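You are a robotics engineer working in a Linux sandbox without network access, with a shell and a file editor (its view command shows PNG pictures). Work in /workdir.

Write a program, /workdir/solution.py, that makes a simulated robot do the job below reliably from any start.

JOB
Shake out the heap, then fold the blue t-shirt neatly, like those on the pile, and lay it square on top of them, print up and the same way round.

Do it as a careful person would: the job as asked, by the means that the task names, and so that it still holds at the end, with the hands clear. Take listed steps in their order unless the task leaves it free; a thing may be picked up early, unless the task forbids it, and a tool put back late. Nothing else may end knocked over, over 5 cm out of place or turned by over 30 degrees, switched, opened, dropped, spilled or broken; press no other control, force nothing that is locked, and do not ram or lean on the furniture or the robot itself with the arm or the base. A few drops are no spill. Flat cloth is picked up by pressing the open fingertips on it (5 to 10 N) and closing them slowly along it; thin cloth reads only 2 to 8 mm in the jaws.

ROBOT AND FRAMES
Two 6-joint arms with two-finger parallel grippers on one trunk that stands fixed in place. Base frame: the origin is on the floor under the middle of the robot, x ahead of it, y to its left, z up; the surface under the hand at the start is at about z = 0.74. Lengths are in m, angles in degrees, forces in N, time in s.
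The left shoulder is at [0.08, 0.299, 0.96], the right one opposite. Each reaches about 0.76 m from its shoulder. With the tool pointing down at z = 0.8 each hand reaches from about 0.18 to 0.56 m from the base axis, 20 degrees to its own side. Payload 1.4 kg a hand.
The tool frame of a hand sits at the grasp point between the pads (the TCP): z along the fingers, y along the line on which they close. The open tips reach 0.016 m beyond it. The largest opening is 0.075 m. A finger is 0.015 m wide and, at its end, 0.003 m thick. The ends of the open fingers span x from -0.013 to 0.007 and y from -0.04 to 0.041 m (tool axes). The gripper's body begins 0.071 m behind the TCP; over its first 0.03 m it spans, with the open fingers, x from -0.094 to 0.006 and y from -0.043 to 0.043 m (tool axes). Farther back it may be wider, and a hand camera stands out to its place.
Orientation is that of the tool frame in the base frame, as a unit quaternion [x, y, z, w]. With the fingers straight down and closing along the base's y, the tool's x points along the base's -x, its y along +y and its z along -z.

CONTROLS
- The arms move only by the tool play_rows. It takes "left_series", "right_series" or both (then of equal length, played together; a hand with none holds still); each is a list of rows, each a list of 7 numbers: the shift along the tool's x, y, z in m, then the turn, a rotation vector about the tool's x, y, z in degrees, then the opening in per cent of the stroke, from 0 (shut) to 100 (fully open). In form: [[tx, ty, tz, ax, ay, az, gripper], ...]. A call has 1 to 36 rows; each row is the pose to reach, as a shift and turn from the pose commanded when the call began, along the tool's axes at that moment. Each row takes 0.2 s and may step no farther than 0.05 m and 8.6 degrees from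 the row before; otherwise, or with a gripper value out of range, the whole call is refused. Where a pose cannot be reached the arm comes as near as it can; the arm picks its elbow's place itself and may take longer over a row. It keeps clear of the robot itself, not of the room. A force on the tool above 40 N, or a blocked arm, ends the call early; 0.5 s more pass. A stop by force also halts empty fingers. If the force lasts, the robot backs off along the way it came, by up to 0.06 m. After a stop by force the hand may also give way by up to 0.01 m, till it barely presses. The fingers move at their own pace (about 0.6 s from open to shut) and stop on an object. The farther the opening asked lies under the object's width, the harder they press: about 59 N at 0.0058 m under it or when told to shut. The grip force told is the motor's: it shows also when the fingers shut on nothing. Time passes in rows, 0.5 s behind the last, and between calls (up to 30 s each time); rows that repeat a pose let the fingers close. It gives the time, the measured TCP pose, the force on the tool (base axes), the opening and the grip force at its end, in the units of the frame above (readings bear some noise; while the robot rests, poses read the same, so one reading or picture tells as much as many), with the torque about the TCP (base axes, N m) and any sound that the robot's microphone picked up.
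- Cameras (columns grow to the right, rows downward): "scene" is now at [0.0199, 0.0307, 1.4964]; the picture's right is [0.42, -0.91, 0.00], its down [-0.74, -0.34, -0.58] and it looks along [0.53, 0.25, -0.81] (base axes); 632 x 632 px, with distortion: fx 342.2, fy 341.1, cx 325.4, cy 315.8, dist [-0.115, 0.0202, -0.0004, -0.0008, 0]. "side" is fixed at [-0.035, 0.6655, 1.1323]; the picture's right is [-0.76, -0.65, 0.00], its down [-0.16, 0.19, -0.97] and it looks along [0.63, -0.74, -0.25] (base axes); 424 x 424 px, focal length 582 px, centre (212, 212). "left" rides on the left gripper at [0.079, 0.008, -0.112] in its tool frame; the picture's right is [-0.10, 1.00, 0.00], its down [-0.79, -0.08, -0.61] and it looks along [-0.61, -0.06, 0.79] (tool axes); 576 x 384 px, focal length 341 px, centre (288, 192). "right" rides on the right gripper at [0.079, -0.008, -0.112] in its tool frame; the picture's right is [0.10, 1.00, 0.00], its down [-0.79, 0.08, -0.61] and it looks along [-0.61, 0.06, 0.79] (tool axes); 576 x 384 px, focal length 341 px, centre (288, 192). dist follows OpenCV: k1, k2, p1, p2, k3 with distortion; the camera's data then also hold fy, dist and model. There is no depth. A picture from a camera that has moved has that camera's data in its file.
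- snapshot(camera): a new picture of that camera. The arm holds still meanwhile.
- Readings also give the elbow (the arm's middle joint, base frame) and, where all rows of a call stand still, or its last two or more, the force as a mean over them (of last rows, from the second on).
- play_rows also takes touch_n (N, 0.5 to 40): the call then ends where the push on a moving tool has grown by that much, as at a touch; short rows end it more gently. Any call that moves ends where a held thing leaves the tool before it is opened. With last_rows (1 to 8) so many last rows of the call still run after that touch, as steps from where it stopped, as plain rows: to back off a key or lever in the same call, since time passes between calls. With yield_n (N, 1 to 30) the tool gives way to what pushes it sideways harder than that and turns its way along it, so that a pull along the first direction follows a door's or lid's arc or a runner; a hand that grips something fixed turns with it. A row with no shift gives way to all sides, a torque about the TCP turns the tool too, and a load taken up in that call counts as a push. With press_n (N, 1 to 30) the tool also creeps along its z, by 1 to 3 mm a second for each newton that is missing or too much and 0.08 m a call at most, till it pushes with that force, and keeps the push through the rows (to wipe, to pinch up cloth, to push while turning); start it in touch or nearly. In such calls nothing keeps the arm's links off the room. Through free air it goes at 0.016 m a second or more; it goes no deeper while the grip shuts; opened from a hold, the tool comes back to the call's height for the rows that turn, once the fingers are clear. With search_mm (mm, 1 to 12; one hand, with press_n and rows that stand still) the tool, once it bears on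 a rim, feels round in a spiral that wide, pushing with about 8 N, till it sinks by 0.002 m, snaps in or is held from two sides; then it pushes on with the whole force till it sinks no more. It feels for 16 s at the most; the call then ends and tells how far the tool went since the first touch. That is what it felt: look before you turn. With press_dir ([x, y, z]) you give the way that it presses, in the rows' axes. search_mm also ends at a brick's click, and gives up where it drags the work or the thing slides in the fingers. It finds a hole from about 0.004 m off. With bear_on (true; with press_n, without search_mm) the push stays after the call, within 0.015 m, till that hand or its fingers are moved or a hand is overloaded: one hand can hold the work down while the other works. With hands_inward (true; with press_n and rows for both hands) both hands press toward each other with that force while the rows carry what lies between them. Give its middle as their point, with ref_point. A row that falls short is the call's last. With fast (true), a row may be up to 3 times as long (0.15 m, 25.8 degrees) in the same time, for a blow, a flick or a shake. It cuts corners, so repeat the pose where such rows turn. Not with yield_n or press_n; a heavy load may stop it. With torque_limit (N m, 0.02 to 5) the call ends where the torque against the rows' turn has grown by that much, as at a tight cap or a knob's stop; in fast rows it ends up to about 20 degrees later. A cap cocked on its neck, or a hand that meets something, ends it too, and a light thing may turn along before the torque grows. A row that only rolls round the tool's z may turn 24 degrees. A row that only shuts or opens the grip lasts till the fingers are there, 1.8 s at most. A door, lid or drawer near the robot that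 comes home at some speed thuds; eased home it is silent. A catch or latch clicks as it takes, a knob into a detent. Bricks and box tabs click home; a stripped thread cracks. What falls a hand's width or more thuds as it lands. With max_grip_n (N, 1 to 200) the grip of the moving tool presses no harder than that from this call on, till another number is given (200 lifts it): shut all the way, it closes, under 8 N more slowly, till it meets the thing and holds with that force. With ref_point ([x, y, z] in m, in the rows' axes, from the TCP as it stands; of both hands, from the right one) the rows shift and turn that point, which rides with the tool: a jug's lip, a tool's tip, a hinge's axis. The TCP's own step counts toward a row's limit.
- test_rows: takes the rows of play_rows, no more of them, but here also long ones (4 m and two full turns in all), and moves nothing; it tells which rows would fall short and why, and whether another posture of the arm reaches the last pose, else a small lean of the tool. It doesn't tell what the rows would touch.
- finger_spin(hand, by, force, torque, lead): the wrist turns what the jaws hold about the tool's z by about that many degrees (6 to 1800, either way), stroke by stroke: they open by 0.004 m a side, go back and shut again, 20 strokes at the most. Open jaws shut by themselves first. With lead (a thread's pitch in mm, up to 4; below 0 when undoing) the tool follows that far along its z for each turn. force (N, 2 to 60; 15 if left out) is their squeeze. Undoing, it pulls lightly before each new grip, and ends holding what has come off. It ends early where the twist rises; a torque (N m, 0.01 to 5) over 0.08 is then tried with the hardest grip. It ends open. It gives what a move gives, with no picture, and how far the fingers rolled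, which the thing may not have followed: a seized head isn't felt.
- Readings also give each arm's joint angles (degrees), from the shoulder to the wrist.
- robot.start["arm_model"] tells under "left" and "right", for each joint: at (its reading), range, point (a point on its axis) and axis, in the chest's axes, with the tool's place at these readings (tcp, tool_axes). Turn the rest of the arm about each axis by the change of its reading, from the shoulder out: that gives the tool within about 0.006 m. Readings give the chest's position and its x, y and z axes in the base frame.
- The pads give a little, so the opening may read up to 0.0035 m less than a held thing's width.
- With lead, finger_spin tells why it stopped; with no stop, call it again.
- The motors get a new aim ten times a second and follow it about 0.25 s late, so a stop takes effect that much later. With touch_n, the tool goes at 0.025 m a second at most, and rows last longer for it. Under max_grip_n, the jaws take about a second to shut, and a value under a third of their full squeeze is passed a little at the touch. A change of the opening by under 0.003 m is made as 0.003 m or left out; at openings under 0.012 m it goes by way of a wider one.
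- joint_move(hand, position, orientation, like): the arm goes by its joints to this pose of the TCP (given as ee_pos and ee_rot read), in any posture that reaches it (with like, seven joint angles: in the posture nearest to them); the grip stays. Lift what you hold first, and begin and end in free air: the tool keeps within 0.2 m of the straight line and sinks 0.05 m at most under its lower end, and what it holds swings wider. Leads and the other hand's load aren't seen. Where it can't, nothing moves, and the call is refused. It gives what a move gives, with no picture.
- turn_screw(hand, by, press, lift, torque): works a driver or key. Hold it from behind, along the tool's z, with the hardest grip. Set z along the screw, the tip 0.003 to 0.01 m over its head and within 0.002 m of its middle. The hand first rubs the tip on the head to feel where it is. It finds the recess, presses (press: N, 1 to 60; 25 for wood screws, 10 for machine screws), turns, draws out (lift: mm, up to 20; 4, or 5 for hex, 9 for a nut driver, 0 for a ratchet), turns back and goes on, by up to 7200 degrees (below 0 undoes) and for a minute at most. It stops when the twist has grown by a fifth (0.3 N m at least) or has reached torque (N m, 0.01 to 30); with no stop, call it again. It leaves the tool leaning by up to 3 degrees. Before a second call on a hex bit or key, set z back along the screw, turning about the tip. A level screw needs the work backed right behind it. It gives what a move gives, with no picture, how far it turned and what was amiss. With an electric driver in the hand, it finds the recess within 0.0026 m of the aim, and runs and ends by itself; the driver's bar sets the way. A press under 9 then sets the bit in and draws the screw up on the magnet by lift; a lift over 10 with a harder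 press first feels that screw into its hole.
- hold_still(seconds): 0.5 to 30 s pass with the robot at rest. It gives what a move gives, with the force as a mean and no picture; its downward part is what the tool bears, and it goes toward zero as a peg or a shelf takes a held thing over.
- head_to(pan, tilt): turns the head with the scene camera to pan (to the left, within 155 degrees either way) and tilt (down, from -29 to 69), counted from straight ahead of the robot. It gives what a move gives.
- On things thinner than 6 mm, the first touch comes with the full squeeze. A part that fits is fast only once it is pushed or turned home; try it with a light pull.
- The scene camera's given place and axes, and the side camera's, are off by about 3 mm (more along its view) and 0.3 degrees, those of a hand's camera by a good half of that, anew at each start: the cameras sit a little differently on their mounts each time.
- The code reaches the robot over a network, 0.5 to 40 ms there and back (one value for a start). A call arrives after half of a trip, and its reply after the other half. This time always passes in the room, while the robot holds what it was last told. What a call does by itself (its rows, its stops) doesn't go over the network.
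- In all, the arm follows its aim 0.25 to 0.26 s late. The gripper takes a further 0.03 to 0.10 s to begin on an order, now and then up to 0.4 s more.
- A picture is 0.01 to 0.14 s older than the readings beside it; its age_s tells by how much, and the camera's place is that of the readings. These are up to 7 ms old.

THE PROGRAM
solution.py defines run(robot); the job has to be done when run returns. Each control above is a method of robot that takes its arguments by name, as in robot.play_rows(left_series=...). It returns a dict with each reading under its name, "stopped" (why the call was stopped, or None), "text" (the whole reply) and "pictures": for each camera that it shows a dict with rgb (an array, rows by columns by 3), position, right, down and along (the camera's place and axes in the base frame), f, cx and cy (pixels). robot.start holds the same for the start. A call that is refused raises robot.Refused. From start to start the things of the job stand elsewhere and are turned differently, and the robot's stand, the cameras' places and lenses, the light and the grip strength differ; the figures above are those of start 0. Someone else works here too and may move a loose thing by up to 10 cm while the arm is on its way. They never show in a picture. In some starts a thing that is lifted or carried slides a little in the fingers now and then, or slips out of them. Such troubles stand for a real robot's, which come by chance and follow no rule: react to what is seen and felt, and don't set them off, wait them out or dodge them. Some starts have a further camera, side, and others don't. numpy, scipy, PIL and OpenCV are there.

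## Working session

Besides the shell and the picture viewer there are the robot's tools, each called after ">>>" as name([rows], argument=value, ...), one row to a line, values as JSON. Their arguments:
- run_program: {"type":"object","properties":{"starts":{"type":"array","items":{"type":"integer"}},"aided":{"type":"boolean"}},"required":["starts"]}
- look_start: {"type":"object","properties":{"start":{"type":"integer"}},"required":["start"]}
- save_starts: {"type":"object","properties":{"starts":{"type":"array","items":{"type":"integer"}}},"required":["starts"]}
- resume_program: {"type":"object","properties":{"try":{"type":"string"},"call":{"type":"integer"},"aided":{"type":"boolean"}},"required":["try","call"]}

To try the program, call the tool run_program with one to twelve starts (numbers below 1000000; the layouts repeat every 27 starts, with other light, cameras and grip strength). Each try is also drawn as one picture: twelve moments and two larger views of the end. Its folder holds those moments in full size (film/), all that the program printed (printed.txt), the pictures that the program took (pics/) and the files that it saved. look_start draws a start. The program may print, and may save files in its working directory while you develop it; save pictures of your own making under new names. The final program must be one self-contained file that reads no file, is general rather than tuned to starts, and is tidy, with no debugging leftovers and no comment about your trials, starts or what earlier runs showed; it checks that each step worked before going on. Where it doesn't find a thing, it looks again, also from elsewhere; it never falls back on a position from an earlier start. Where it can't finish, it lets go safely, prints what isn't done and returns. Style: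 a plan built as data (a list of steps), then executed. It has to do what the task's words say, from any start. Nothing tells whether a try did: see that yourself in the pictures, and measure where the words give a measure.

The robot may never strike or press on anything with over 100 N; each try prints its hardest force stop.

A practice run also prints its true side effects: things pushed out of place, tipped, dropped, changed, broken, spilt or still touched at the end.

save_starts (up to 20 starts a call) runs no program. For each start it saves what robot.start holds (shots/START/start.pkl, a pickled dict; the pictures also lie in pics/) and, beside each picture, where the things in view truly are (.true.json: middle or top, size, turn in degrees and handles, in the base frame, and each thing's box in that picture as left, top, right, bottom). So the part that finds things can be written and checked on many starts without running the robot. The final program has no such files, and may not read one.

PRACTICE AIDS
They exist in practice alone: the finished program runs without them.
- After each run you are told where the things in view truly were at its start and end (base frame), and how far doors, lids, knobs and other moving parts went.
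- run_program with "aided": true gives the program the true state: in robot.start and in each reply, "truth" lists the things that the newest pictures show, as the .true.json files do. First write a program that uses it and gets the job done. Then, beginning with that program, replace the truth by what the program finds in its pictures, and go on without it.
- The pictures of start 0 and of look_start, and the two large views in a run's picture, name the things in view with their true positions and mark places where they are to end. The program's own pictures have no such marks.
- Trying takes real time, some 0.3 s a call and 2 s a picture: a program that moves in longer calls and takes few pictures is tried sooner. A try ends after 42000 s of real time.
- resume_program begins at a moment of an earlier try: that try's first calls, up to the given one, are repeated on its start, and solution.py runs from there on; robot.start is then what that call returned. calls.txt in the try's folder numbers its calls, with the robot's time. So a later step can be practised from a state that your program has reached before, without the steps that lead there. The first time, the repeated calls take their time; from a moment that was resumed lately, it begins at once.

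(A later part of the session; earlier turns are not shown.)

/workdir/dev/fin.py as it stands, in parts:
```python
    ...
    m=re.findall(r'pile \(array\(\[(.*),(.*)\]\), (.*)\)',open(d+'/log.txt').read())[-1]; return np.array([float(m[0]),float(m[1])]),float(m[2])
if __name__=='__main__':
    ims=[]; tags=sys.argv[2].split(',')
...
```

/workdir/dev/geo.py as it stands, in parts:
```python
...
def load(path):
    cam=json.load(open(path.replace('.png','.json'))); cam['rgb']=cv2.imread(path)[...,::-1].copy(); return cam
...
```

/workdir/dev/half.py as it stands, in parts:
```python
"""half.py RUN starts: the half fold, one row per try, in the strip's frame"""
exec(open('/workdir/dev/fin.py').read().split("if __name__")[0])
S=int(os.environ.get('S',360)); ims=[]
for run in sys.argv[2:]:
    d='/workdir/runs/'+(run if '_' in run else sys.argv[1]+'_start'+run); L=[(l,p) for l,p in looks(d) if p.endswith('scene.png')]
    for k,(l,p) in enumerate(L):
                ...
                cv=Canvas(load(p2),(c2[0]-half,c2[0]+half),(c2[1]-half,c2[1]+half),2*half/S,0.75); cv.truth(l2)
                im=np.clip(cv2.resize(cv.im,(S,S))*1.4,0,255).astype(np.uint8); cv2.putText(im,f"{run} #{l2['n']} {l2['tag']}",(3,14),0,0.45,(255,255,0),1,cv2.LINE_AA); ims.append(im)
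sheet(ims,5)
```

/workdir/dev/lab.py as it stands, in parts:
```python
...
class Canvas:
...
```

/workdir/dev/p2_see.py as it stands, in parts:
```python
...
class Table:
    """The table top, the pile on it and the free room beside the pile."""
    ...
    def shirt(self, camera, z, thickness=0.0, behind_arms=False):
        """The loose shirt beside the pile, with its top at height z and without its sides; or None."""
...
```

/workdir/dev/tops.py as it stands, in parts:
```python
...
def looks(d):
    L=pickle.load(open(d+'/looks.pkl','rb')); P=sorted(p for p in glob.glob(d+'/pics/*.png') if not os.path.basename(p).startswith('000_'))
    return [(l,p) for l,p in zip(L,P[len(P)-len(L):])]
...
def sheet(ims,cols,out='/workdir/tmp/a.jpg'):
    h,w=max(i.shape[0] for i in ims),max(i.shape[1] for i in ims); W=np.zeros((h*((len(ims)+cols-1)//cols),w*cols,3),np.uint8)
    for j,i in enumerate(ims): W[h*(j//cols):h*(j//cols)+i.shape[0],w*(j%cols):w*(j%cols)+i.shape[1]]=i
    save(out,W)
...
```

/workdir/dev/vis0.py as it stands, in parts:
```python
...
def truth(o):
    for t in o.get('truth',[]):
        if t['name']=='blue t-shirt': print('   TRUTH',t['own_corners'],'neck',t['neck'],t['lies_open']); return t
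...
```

View /workdir/tmp/a.jpg

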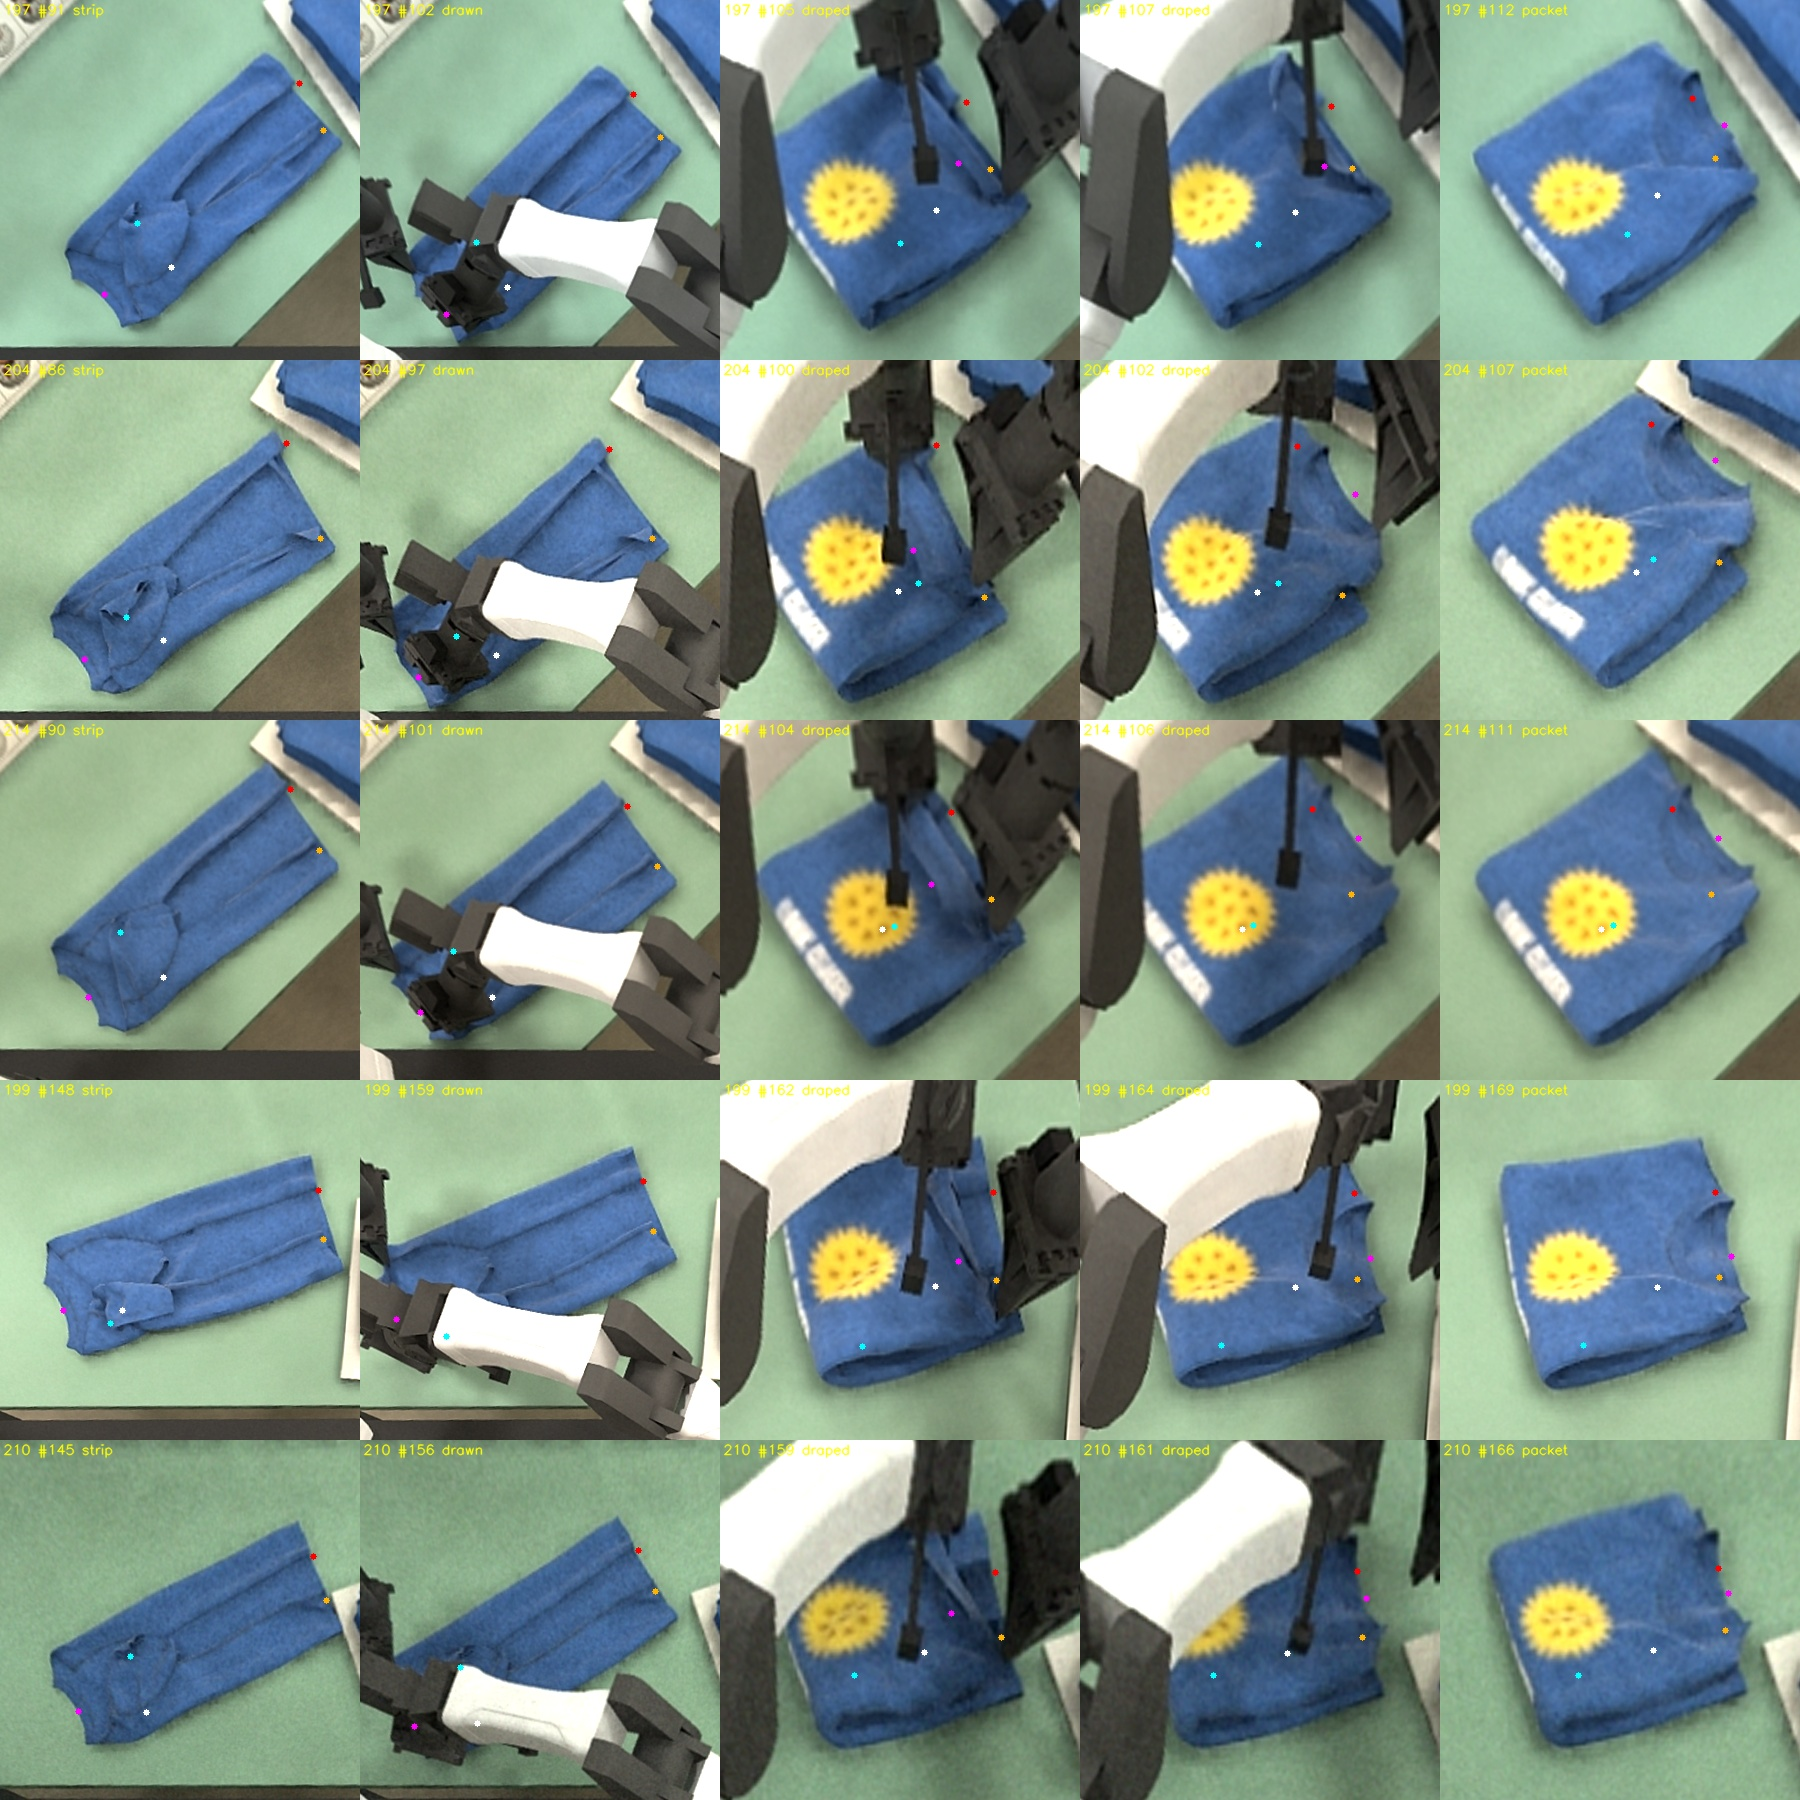

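```bash
cd /workdir && grep -A3 "LOOK packet" runs/040_start199/log.txt | cut -c1-200; for s in 189 190 193 198; do echo == $s; grep -E -A4 "LOOK (one side|strip)" runs/040_start$s/log.txt | grep -vE "^  #[0-9]+ t=|^      |--" | cut -c1-140; done; python3 - <<'E'
import pickle
for s in (210,192,194,200,197,214):
  L=pickle.load(open('/workdir/runs/040_start%d/looks.pkl'%s,'rb')); last=None
  for l in L:
    if l['tag'] in('scooped','hanging','placed held','final'):
        x=sorted([(t['centre'][2],t['centre'][:2],t.get('yaw')) for t in (l['truth'] or []) if 'fold' in t['name'] or 'board' in t['name']])
        if x and x!=last: print(s,l['n'],l['tag'],x); last=x
E
sed -n '/#199 /,$p' runs/040_start210/log.txt | grep -v TEXT | cut -c1-170 | head -90; S=300 C=6 python3 dev/all.py 040 "one side,strip,draping" 189 190 193 198
```

```text
  #169 LOOK packet {'centre': [0.51, 0.016, 0.753], 'top_z': 0.784, 'own_corners': [[0.592, -0.086, 0.747], [0.502, -0.091, 0.752], [0.43, 0.053, 0.75], [0.492, -0.025, 0.754]], 'lies_open': 0.28, 'ne
  collar 3.4 0.0030269139409066365 -0.051999999999999935
  strip [0.494 0.124] -80.5 [0.231 0.225] fill 0.92 False
  collar 3.4 0.0030269139409066365 -0.051999999999999935
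== 189
  #55 LOOK one side {'centre': [0.528, 0.129, 0.746], 'top_z': 0.771, 'own_corners': [[0.63, -0.113, 0.753], [0.458, -0.137, 0.742], [0.294,
  collar 6.1 0.0052724891304970906 0.012000000000000122
  one side misfit 0.0046 area 0.132 [0.526 0.351] -80.875 [0.005 0.012]
  collar 2.5 0.01706590884923946 -0.04399999999999993
  strip [0.463 0.343] -81.5 [0.477 0.348] fill 0.80 False
  #69 LOOK strip {'centre': [0.455, 0.107, 0.748], 'top_z': 0.771, 'own_corners': [[0.555, -0.126, 0.756], [0.39, -0.154, 0.742], [0.467, 0.
  collar 6.4 0.0054791756868363545 0.018000000000000127
  strip [0.391 0.322] -75.0 [0.479 0.232] fill 0.88 [0.005 0.018]
  grips {'left': array([0.354, 0.296])} {'left': array([ 0.344,  0.298,  0.729, -0.779,  8.   ,  0.   ])} 0.035
STEP spread the shirt t 118.1
  #145 LOOK one side {'centre': [0.527, 0.14, 0.746], 'top_z': 0.774, 'own_corners': [[0.643, -0.104, 0.752], [0.436, -0.121, 0.742], [0.304
  collar 6.1 0.01018785321712505 0.026000000000000134
  one side misfit 0.0041 area 0.132 [0.534 0.363] -82.05 [0.01  0.026]
  grips {'left': array([0.32 , 0.226])} {'left': array([  0.311,   0.231,   0.73 , -15.887,   5.   ,   0.   ])} 0.464
STEP spread the shirt t 250.9
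== 190
  #137 LOOK one side {'centre': [0.489, 0.11, 0.747], 'top_z': 0.768, 'own_corners': [[0.669, -0.112, 0.757], [0.417, -0.125, 0.749], [0.332
  collar 6.8 0.014184404253959768 0.002000000000000113
  one side misfit 0.0022 area 0.134 [0.478 0.344] -75.425 [0.014 0.002]
  collar 1.9 0.003088560044765584 -0.04399999999999993
  strip [0.421 0.322] -74.5 [0.469 0.32 ] fill 0.89 False
  #151 LOOK strip {'centre': [0.448, 0.1, 0.749], 'top_z': 0.774, 'own_corners': [[0.623, -0.111, 0.766], [0.476, -0.117, 0.767], [0.379, 0.
  collar 7.2 0.0057951399087907 0.018000000000000127
  strip [0.372 0.308] -68.5 [0.473 0.232] fill 0.90 [0.006 0.018]
  grips {'left': array([0.336, 0.282])} {'left': array([ 0.332,  0.276,  0.733, -3.731,  8.   ,  0.   ])} 0.035
STEP spread the shirt t 294.6
== 193
  #55 LOOK one side {'centre': [0.49, 0.108, 0.745], 'top_z': 0.764, 'own_corners': [[0.624, -0.124, 0.75], [0.393, -0.151, 0.742], [0.265, 
  collar 6.8 0.0012965985536576435 0.016000000000000125
  one side misfit 0.0036 area 0.137 [0.49  0.328] -79.7 [0.001 0.016]
  grips {'left': array([0.28 , 0.188])} {'left': array([  0.276,   0.19 ,   0.736, -32.98 ,  -4.   ,   0.   ])} 0.43
STEP spread the shirt t 99.4
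== 198
  #78 LOOK one side {'centre': [0.49, 0.136, 0.745], 'top_z': 0.762, 'own_corners': [[0.622, -0.098, 0.747], [0.428, -0.138, 0.742], [0.254,
  collar 7.5 0.0013320409655572102 -0.0019999999999998908
  one side misfit 0.0032 area 0.138 [0.472 0.353] -75.55 [ 0.001 -0.002]
  collar 3.3 0.015003230512142293 -0.03599999999999992
  strip [0.403 0.339] -75.5 [0.479 0.345] fill 0.83 False
  #92 LOOK strip {'centre': [0.463, 0.123, 0.747], 'top_z': 0.77, 'own_corners': [[0.58, -0.107, 0.747], [0.43, -0.135, 0.751], [0.455, 0.21
  collar 7.5 0.005919966936111562 0.01000000000000012
  strip [0.385 0.328] -71.5 [0.479 0.236] fill 0.87 [0.006 0.01 ]
  grips {'left': array([0.342, 0.29 ])} {'left': array([ 0.337,  0.29 ,  0.733, -2.031,  8.   ,  0.   ])} 0.035
STEP spread the shirt t 159.1
  #191 LOOK one side {'centre': [0.473, 0.142, 0.747], 'top_z': 0.783, 'own_corners': [[0.614, -0.095, 0.745], [0.401, -0.098, 0.742], [0.26
  collar 6.5 0.009964894592762105 0.002000000000000113
  one side misfit 0.0034 area 0.139 [0.471 0.365] -75.55 [0.01  0.002]
  collar 2.4 0.00970638179779064 -0.03199999999999992
  strip [0.404 0.341] -75.5 [0.48  0.343] fill 0.85 False
  #208 LOOK strip {'centre': [0.438, 0.099, 0.749], 'top_z': 0.784, 'own_corners': [[0.55, -0.142, 0.745], [0.393, -0.134, 0.742], [0.442, 0
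  collar 7.2 0.0030671843290330097 0.03200000000000014
  strip [0.374 0.3  ] -75.0 [0.478 0.271] fill 0.79 [0.003 0.032]
  grips {'left': array([0.336, 0.258])} {'left': array([ 0.331,  0.261,  0.734, -8.653,  8.   ,  0.   ])} 0.035
STEP spread the shirt t 364.1
210 184 final [(0.746, [0.426, -0.295], -71.0), (0.762, [0.43, -0.291], -74.0), (0.783, [0.438, -0.294], -71.0)]
210 194 final [(0.746, [0.426, -0.295], -71.0), (0.762, [0.43, -0.303], -76.0), (0.783, [0.436, -0.313], -74.0)]
210 212 hanging [(0.746, [0.426, -0.295], -71.0), (0.762, [0.43, -0.304], -76.0), (0.783, [0.436, -0.313], -74.0)]
210 228 placed held [(0.746, [0.427, -0.295], -71.0), (0.762, [0.43, -0.304], -76.0), (0.783, [0.436, -0.314], -74.0)]
192 134 scooped [(0.746, [0.478, -0.269], -80.0), (0.762, [0.482, -0.266], -82.0), (0.783, [0.489, -0.27], -79.0)]
192 142 placed held [(0.746, [0.478, -0.269], -80.0), (0.762, [0.483, -0.266], -82.0), (0.783, [0.49, -0.27], -79.0)]
194 131 final [(0.746, [0.389, -0.279], -93.0), (0.762, [0.394, -0.275], -94.0), (0.783, [0.4, -0.281], -92.0)]
194 153 placed held [(0.746, [0.389, -0.279], -93.0), (0.762, [0.394, -0.275], -94.0), (0.783, [0.401, -0.281], -92.0)]
194 161 placed held [(0.746, [0.389, -0.279], -93.0), (0.762, [0.395, -0.275], -94.0), (0.783, [0.401, -0.281], -92.0)]
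194 164 placed held [(0.746, [0.389, -0.279], -93.0), (0.762, [0.395, -0.275], -95.0), (0.783, [0.402, -0.281], -92.0)]
200 123 scooped [(0.746, [0.429, -0.29], -83.0), (0.762, [0.433, -0.285], -84.0), (0.783, [0.44, -0.289], -81.0)]
200 138 placed held [(0.746, [0.429, -0.29], -83.0), (0.762, [0.433, -0.285], -84.0), (0.783, [0.44, -0.29], -81.0)]
200 142 hanging [(0.746, [0.429, -0.29], -83.0), (0.762, [0.433, -0.285], -84.0), (0.783, [0.44, -0.29], -82.0)]
200 149 placed held [(0.746, [0.429, -0.29], -83.0), (0.762, [0.433, -0.285], -84.0), (0.783, [0.441, -0.29], -82.0)]
200 151 placed held [(0.746, [0.429, -0.29], -83.0), (0.762, [0.433, -0.283], -84.0), (0.783, [0.441, -0.288], -81.0)]
197 144 scooped [(0.746, [0.697, -0.131], -56.0), (0.762, [0.699, -0.124], -58.0), (0.783, [0.707, -0.126], -55.0)]
197 164 placed held [(0.746, [0.697, -0.131], -56.0), (0.762, [0.697, -0.122], -57.0), (0.783, [0.706, -0.123], -54.0)]
214 132 scooped [(0.746, [0.698, -0.134], -38.0), (0.762, [0.698, -0.128], -40.0), (0.783, [0.706, -0.126], -37.0)]
214 145 hanging [(0.746, [0.698, -0.134], -38.0), (0.783, [0.706, -0.126], -37.0)]
214 149 placed held [(0.746, [0.698, -0.134], -38.0), (0.762, [0.698, -0.128], -40.0), (0.783, [0.706, -0.126], -37.0)]
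214 162 placed held [(0.746, [0.698, -0.134], -38.0), (0.762, [0.697, -0.127], -39.0), (0.783, [0.705, -0.125], -37.0)]
  #199 t=347.6 real=9538 rows=2
      l [0.568 0.161 0.758] y21 t0 b-62 err=[-2 -4 -1] F=[-5 -2  0] w=5.3
      r [0.515 0.01  0.755] y-59 t0 b62 err=[ 2  5 -1] F=[ 3  4 -5] w=6.8
  #200 LOOK scooped {'centre': [0.479, 0.099, 0.754], 'top_z': 0.782, 'own_corners': [[0.604, 0.09, 0.748], [0.565, 0.031, 0.752], [0.421, 0.089, 0.757], [0.499, 0.057, 0
  held {'left': array([0.169, 0.075]), 'right': array([ 0.17 , -0.075])} due {'left': array([0.177, 0.088]), 'right': array([ 0.176, -0.08 ]), 'sun': array([0.056, 0.01 ]
  #201 t=350.4 real=9632 rows=10
      l [0.469 0.19  1.002] y21 t0 b-62 err=[  5   2 -13] F=[ 0 -1 -3] w=5.3
      r [0.42  0.049 1.   ] y-59 t0 b62 err=[-1  6 -3] F=[ 0  0 -3] w=6.8
  #202 t=354.2 real=9778 rows=16
      l [ 0.281 -0.269  1.002] y48 t0 b-62 err=[-2  3  4] F=[-1  9 -2] w=5.3
      r [ 0.317 -0.414  1.   ] y-38 t6 b56 err=[-2  7  2] F=[-1  8 -2] w=6.8
  #203 LOOK hanging {'centre': [0.272, -0.35, 0.96], 'top_z': 1.029, 'own_corners': [[0.336, -0.296, 0.948], [0.363, -0.383, 0.983], [0.265, -0.393, 0.925], [0.275, -0.36
  #204 t=357.2 real=9877 rows=12
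      l [ 0.474 -0.221  0.825] y54 t0 b-74 err=[-7  2 -1] F=[-5  5  4] w=5.3
      r [ 0.511 -0.366  0.822] y-26 t0 b74 err=[-10   1   0] F=[-7  8  1] w=6.5
  #205 t=358.4 real=9914 rows=3
      l [ 0.481 -0.223  0.795] y54 t0 b-62 err=[ 0 -6 25] F=[-5  6  4] w=5.3
      r [ 0.521 -0.367  0.792] y-26 t0 b74 err=[-5  0  9] F=[-8  8  4] w=6.5
  #206 t=359.2 real=9940 rows=1
      l [ 0.481 -0.223  0.788] y54 t0 b-62 err=[ 1 -8 29] F=[-5  6  5] w=5.3
      r [ 0.521 -0.367  0.785] y-26 t0 b74 err=[-2 -1 13] F=[-9  8  5] w=6.5
  #207 t=359.9 real=9969 rows=1
      l [ 0.481 -0.223  0.781] y54 t0 b-62 err=[ 2 -9 34] F=[-6  7  6] w=5.3
  #208 LOOK placed held {'centre': [0.437, -0.323, 0.808], 'top_z': 0.834, 'own_corners': [[0.524, -0.261, 0.803], [0.554, -0.329, 0.801], [0.398, -0.376, 0.807], [0.464,
  off {'left': array([-26.,  -6.]), 'right': array([  6., -10.]), 'sun': array([ 25., -20.])}
  #209 LOOK placed held {'centre': [0.437, -0.323, 0.808], 'top_z': 0.834, 'own_corners': [[0.524, -0.261, 0.803], [0.554, -0.329, 0.801], [0.398, -0.376, 0.807], [0.464,
  #210 t=362.4 real=10055 rows=8
      l [ 0.3   -0.264  0.986] y54 t0 b-62 err=[ -3  -5 -15] F=[ 0  0 -4] w=5.3
      r [ 0.336 -0.41   0.983] y-32 t6 b56 err=[6 2 1] F=[ 2 -3  1] w=6.5
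  #211 t=363.7 real=10093 rows=4
      l [ 0.251 -0.256  1.002] y48 t0 b-62 err=[ 4 -5 -3] F=[ 2 -8  0] w=5.3
      r [ 0.288 -0.401  1.   ] y-38 t12 b62 err=[-1  0 -5] F=[ 2 -4  1] w=6.5
  #212 LOOK hanging {'centre': [0.243, -0.344, 0.95], 'top_z': 1.018, 'own_corners': [[0.308, -0.291, 0.942], [0.334, -0.384, 0.971], [0.234, -0.393, 0.913], [0.261, -0.3
  #213 t=366.9 real=10190 rows=13
      l [ 0.496 -0.209  0.825] y54 t0 b-74 err=[-10   0  -1] F=[-5  4  4] w=5.3
      r [ 0.502 -0.358  0.822] y-26 t0 b74 err=[-11   1   0] F=[-7  7  2] w=6.5
  #214 t=368.1 real=10234 rows=3
      l [ 0.506 -0.208  0.795] y48 t0 b-68 err=[ 0 -5 22] F=[-7  7  5] w=5.3
      r [ 0.513 -0.359  0.792] y-26 t0 b68 err=[ 1 -1 16] F=[ 1 -1  2] w=6.5
  #215 t=368.9 real=10258 rows=1
      l [ 0.506 -0.208  0.788] y48 t0 b-68 err=[ 0 -6 26] F=[-7  6  6] w=5.3
      r [ 0.513 -0.359  0.785] y-26 t0 b68 err=[ 2 -2 18] F=[-1  0  3] w=6.5
  #216 t=369.7 real=10288 rows=1
      l [ 0.506 -0.208  0.781] y48 t0 b-68 err=[ 2 -8 32] F=[-6  5  6] w=5.3
      r [ 0.513 -0.359  0.778] y-26 t0 b68 err=[ 2 -2 21] F=[-2  2  5] w=6.8
  #217 t=370.4 real=10315 rows=1
      r [ 0.513 -0.359  0.771] y-26 t0 b68 err=[ 3 -1 26] F=[-4  2  7] w=6.5
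  #218 LOOK placed held {'centre': [0.446, -0.304, 0.808], 'top_z': 0.834, 'own_corners': [[0.526, -0.259, 0.8], [0.546, -0.324, 0.796], [0.398, -0.354, 0.807], [0.472, -
  off {'left': array([34., -8.]), 'right': array([ 6., -0.]), 'sun': array([39.,  8.])}
  #219 LOOK placed held {'centre': [0.446, -0.304, 0.808], 'top_z': 0.834, 'own_corners': [[0.527, -0.259, 0.8], [0.546, -0.324, 0.796], [0.398, -0.354, 0.807], [0.472, -
  #220 t=373.5 real=10404 rows=10
      l [ 0.276 -0.251  0.986] y48 t0 b-62 err=[ 0 -6 -2] F=[ 2 -7  0] w=5.3
      r [ 0.309 -0.397  0.983] y-32 t6 b56 err=[5 1 0] F=[ 4 -3  1] w=6.5
  #221 t=374.9 real=10440 rows=4
      l [ 0.229 -0.27   1.002] y48 t0 b-62 err=[-2 -2 -9] F=[ 0  3 -3] w=5.3
      r [ 0.266 -0.415  1.   ] y-38 t12 b50 err=[2 3 1] F=[ 1 -4  1] w=6.5
  #222 LOOK hanging {'centre': [0.22, -0.358, 0.952], 'top_z': 1.027, 'own_corners': [[0.28, -0.307, 0.936], [0.312, -0.399, 0.968], [0.21, -0.413, 0.922], [0.24, -0.372,
  #223 t=378.3 real=10508 rows=14
      l [ 0.47  -0.207  0.825] y54 t0 b-74 err=[-9 -1  0] F=[-5  4  4] w=5.3
      r [ 0.496 -0.359  0.822] y-26 t0 b74 err=[-11   2   1] F=[-6  7  2] w=6.5
  #224 t=379.4 real=10535 rows=3
      l [ 0.479 -0.206  0.795] y48 t0 b-74 err=[-2 -4 19] F=[-5  4  6] w=5.3
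      r [ 0.508 -0.361  0.792] y-26 t0 b68 err=[-2  2 14] F=[ 0 -1  3] w=6.5
  #225 t=380.2 real=10553 rows=1
      l [ 0.479 -0.206  0.788] y48 t0 b-74 err=[-2 -7 24] F=[-5  4  6] w=5.3
      r [ 0.508 -0.361  0.785] y-26 t0 b68 err=[ 1  1 17] F=[-3  2  4] w=6.5
  #226 t=380.9 real=10574 rows=1
      r [ 0.508 -0.361  0.778] y-26 t0 b68 err=[ 0  2 20] F=[-5  4  5] w=6.8
  #227 t=381.7 real=10597 rows=1
      r [ 0.508 -0.361  0.771] y-26 t0 b68 err=[ 1  3 26] F=[-5  5  7] w=6.5
  #228 LOOK placed held {'centre': [0.429, -0.307, 0.808], 'top_z': 0.834, 'own_corners': [[0.5, -0.258, 0.799], [0.541, -0.32, 0.798], [0.389, -0.365, 0.806], [0.445, -0
  off {'left': array([5., 3.]), 'right': array([-1.,  3.]), 'sun': array([20.,  1.])}
  #229 LOOK placed held {'centre': [0.429, -0.307, 0.808], 'top_z': 0.834, 'own_corners': [[0.5, -0.258, 0.799], [0.541, -0.32, 0.798], [0.389, -0.365, 0.806], [0.445, -0
  #230 t=384.1 real=10672 rows=8
      r [ 0.527 -0.439  0.859] y-26 t6 b68 err=[ 9 -1 11] F=[-6  7  3] w=22.6
  #231 LOOK placed held {'centre': [0.429, -0.306, 0.809], 'top_z': 0.834, 'own_corners': [[0.501, -0.258, 0.801], [0.541, -0.316, 0.799], [0.39, -0.365, 0.806], [0.446, 
  #232 t=386.1 real=10726 rows=7
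      l [ 0.46  -0.129  0.874] y48 t0 b-74 err=[  4  -1 -10] F=[ 3 -4  0] w=22.3
  #233 LOOK placed held {'centre': [0.428, -0.306, 0.809], 'top_z': 0.833, 'own_corners': [[0.502, -0.26, 0.803], [0.54, -0.316, 0.799], [0.389, -0.365, 0.806], [0.446, -
  #234 LOOK placed held {'centre': [0.428, -0.306, 0.809], 'top_z': 0.833, 'own_corners': [[0.502, -0.26, 0.803], [0.54, -0.316, 0.799], [0.389, -0.365, 0.806], [0.446, -
  #235 t=388.4 real=10732 rows=8
      l [0.17  0.55  0.965] y60 t5 b0 err=[17 -3 -4] F=[-1  0 -1] w=37.2
      r [ 0.17  -0.55   0.965] y-60 t5 b0 err=[17 -3 -2] F=[ 2 -5  2] w=37.5
  #236 LOOK final {'centre': [0.428, -0.306, 0.809], 'top_z': 0.833, 'own_corners': [[0.502, -0.26, 0.803], [0.54, -0.316, 0.799], [0.389, -0.365, 0.806], [0.446, -0.319,
  stack overhang 0.018 sun 0.0064 [0.011 0.003]
  #237 t=391.3 real=10736 rows=11
      l [ 0.363 -0.189  0.87 ] y-58 t50 b0 err=[0 4 3] F=[1 0 2] w=37.2
  #238 LOOK inspect {'centre': [0.428, -0.306, 0.809], 'top_z': 0.833, 'own_corners': [[0.502, -0.26, 0.803], [0.54, -0.316, 0.799], [0.389, -0.365, 0.806], [0.446, -0.31
  #239 t=393.6 real=10739 rows=9
      l [0.17  0.55  0.965] y60 t5 b0 err=[ 5  8 -4] F=[-2  2 -2] w=37.2
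```

View /workdir/tmp/a.jpg

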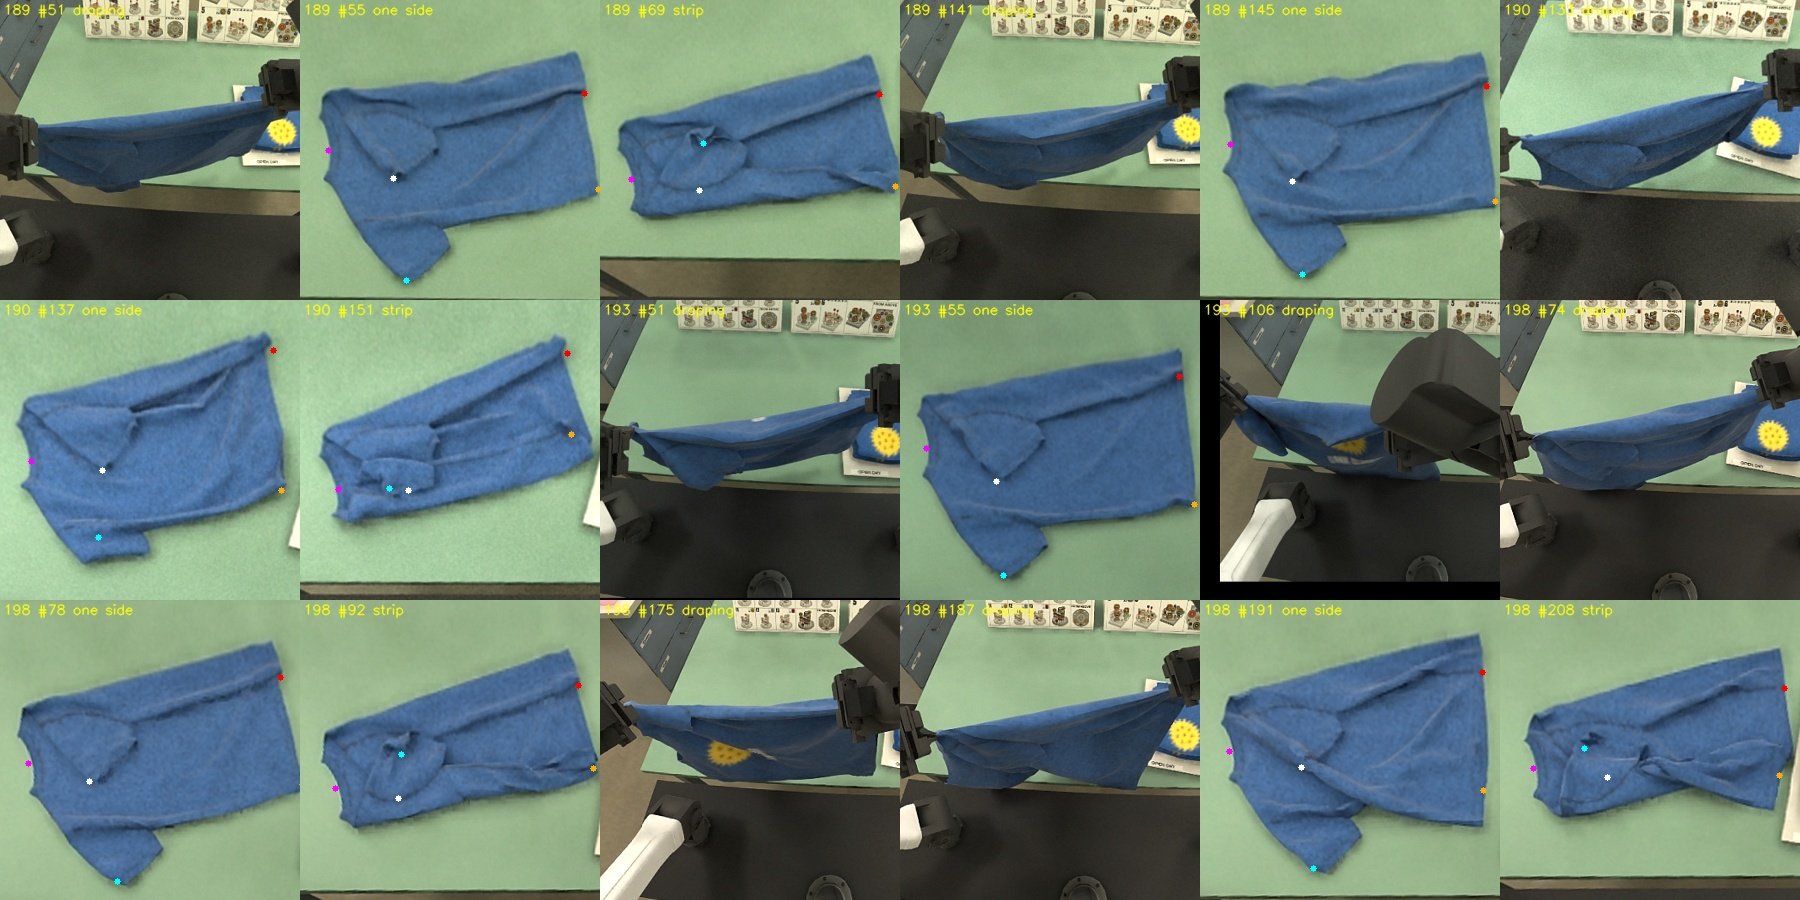

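```bash
cd /workdir && cat > dev/near.py <<'E'
"""near.py RUN starts: the near fold, one row per try"""
exec(open('/workdir/dev/fin.py').read().split("if __name__")[0])
S=int(os.environ.get('S',360)); ims=[]
for run in sys.argv[2:]:
    d='/workdir/runs/'+(run if '_' in run else sys.argv[1]+'_start'+run); L=list(looks(d))
    for k,(l,p) in enumerate(L):
        if l['tag']=='strip' and L[k-1][0]['tag']=='draped':
            cam=load(p); tb=Table(load(L[0][1])); c=tb.shirt(cam,0.75).points.mean(axis=0)
            for j in (k-7,k-3,k-2,k-1,k):
                l2,p2=L[j]; half=0.3; c2=c
                if p2.endswith('scene.png'):
                    cv=Canvas(load(p2),(c2[0]-half*0.8,c2[0]+half*0.8),(c2[1]-half,c2[1]+half),2*half/S,0.75); cv.truth(l2); im=cv.im
                else: im=load(p2)['rgb'][:,48:528]
                im=np.clip(cv2.resize(im,(S,int(S*0.8)),interpolation=cv2.INTER_AREA)*1.4,0,255).astype(np.uint8); cv2.putText(im,f"{run} #{l2['n']} {l2['tag']}",(3,14),0,0.45,(255,255,0),1,cv2.LINE_AA); ims.append(im)
sheet(ims,5)
E
python3 dev/near.py 040 189 198 190 200 194; for s in 189 198 190 200 194; do echo == $s; sed -n '/STEP fold its near/,/LOOK strip/p' runs/040_start$s/log.txt | grep -E "own |  drawn|located" | grep -v LOOK| cut -c1-230;  sed -n '/STEP fold its near/,/LOOK draped/p' runs/040_start$s/log.txt | grep -B3 "LOOK draped" | grep -v LOOK | cut -c1-200; done;  sed -n '/#184 /,/#194 /p' runs/040_start210/log.txt | grep -v TEXT | cut -c1-150
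```

```text
== 189
  own [ 0.109 -0.232  0.449 -0.134]
  located [ 10.  -6. -10.] [ 2.5 -0.1 -0.9] cost 15 [146]
  located [ -5.  -8. -14.] [-0.   2.  -3.5] cost 53 [239]
  drawn [0.432 0.36 ] -80.5 [ 0.148 -0.214  0.491 -0.118] [ 0.16   0.006  0.491 -0.107]
  #65 t=113.3 real=2442 rows=1
      l [0.452 0.214 0.756] y-80 t5 b-22 err=[ 5 -5  5] F=[ 4 -2  1] w=3.0
      r [ 0.413 -0.135  0.756] y100 t5 b22 err=[-1  1 -2] F=[ 7  2 -1] w=2.9
== 198
  own [ 0.112 -0.236  0.449 -0.153]
  located [  3.   0. -14.] [-0.5 -0.5 -0.8] cost 98 [229]
  located [ -1. -18.  -4.] [-1.4  2.  -0.4] cost 16 [230]
  drawn [0.402 0.368] -73.375 [ 0.143 -0.207  0.485 -0.149] [ 0.155  0.006  0.485 -0.085]
  own [ 0.118 -0.232  0.425 -0.158]
  located [  3.  -0. -13.] [-1.3 -0.5 -0. ] cost 86 [263]
  located [ -6. -14. -10.] [-6.   1.6 -1.3] cost 27 [229]
  drawn [0.38  0.377] -73.375 [ 0.158 -0.191  0.491 -0.138] [ 0.17   0.002  0.491 -0.099]
  #88 t=154.8 real=3400 rows=1
      l [0.447 0.222 0.756] y-73 t11 b-28 err=[3 0 3] F=[-4  0  1] w=3.1
      r [ 0.456 -0.103  0.756] y107 t11 b16 err=[-3 -3 -5] F=[ 8  4 -2] w=2.2
--
      l [0.427 0.215 0.756] y-73 t5 b-28 err=[ 2 -1  5] F=[-12   0   2] w=3.1
      r [ 0.428 -0.109  0.756] y101 t11 b22 err=[5 3 5] F=[3 3 0] w=3.7
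      TEXT ['stops so far: 1, the hardest at 44 N']
== 190
  own [ 0.077 -0.195  0.431 -0.155]
  located [ 4. 12. -6.] [-0.1 -0.4 -1.8] cost 83 [254]
  located [ 9. 11.  1.] [-0.6 -1.2 -1.4] cost 30 [155]
  drawn [0.38 0.36] -70.625 [ 0.104 -0.16   0.471 -0.165] [ 0.116 -0.036  0.471 -0.058]
  #147 t=289.7 real=8579 rows=1
      l [0.377 0.224 0.756] y-71 t5 b-34 err=[7 4 4] F=[-2 -1  2] w=3.1
      r [ 0.469 -0.113  0.756] y97 t11 b16 err=[5 0 5] F=[4 2 0] w=3.7
== 200
  own [ 0.095 -0.246  0.44  -0.157]
  located [ -1.  -2. -16.] [ 1.1 -0.1 -3.6] cost 101 [253]
  located [-0. -3. -2.] [0.7 0.9 0.2] cost 11 [228]
  drawn [0.421 0.355] -75.075 [ 0.111 -0.214  0.468 -0.155] [ 0.123  0.017  0.468 -0.08 ]
  #75 t=140.3 real=3381 rows=1
      l [0.468 0.248 0.756] y-75 t5 b-22 err=[ 4 -6  8] F=[-7  0  2] w=3.2
      r [ 0.462 -0.119  0.756] y99 t5 b16 err=[-3  2  1] F=[7 4 1] w=4.0
== 194
  own [ 0.103 -0.251  0.448 -0.156]
  located [ 9.  8. -6.] [-0.2  0.2 -2.3] cost 82 [255]
  located [ 4.  3. -1.] [ 0.1 -0.4 -2. ] cost 13 [200]
  drawn [0.415 0.365] -72.875 [ 0.123 -0.217  0.473 -0.15 ] [ 0.135  0.024  0.473 -0.084]
  #80 t=138.9 real=3465 rows=1
      l [0.467 0.241 0.756] y-73 t5 b-22 err=[ 4 -5  5] F=[ 0 -1  0] w=2.3
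      r [ 0.466 -0.113  0.756] y101 t11 b16 err=[ 6 -1  6] F=[2 0 2] w=3.4
  #184 LOOK final {'centre': [0.484, 0.104, 0.753], 'top_z': 0.781, 'own_corners': [[0.612, 0.092, 0.748], [0.578, 0.04, 0.751], [0.423, 0.092, 0.757]
  packet [0.497 0.106] -17.55078966073093 [0.227 0.217] fill 0.93 out 0.005 [-0.058  0.01 ]
STEP lay it on the pile t 322.3
  #185 t=325.1 real=9034 rows=7
      l [0.59  0.203 0.862] y22 t0 b-62 err=[-4 -1  0] F=[-10  -3   1] w=45.3
      r [ 0.516 -0.031  0.866] y-58 t0 b62 err=[-7 -1 -3] F=[-4 -2  4] w=45.0
  #186 t=326.7 real=9035 rows=5
      l [0.59  0.203 0.76 ] y22 t0 b-62 err=[-2 -1  6] F=[-9 -1  4] w=45.0
      r [ 0.516 -0.031  0.764] y-58 t0 b62 err=[-7  0 -2] F=[-4 -2  4] w=45.0
  #187 t=327.4 real=9036 rows=1
      l [0.59  0.203 0.753] y22 t0 b-62 err=[-1 -1 13] F=[-10  -3   5] w=45.0
      r [ 0.516 -0.031  0.757] y-64 t0 b62 err=[0 3 6] F=[2 0 3] w=45.0
  #188 t=331.0 real=9196 rows=10
      l [0.573 0.149 0.738] y22 t0 b-62 err=[ 5 -2 17] F=[-4  0  4] w=4.7
      r [0.533 0.023 0.735] y-58 t0 b62 err=[ 5  1 16] F=[-3 -3  6] w=6.8
  #189 t=331.9 real=9251 rows=2
      l [0.579 0.168 0.759] y22 t0 b-62 err=[-2 -2 -3] F=[-5 -2  1] w=4.7
      r [0.527 0.003 0.756] y-58 t0 b62 err=[ 2  5 -2] F=[ 4  3 -6] w=6.8
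  #190 LOOK scooped {'centre': [0.481, 0.104, 0.754], 'top_z': 0.781, 'own_corners': [[0.606, 0.094, 0.748], [0.569, 0.036, 0.751], [0.422, 0.091, 0.7
  #191 t=334.1 real=9339 rows=7
      l [0.603 0.245 0.811] y22 t0 b-62 err=[6 4 2] F=[-10  -2   1] w=22.6
  #192 t=336.6 real=9413 rows=10
      r [ 0.503 -0.073  0.808] y-58 t0 b62 err=[  3  -4 -12] F=[ 3  2 -5] w=22.9
TROUBLE the fingers do not catch all layers
  #193 t=338.6 real=9415 rows=7
      l [0.17  0.55  0.965] y60 t5 b0 err=[12 -5 -9] F=[-1  0 -3] w=37.8
      r [ 0.17  -0.55   0.965] y-60 t5 b0 err=[17  1 -3] F=[-3  2 -3] w=37.8
  #194 LOOK final {'centre': [0.481, 0.102, 0.753], 'top_z': 0.781, 'own_corners': [[0.61, 0.088, 0.748], [0.572, 0.034, 0.75], [0.421, 0.091, 0.756],
```

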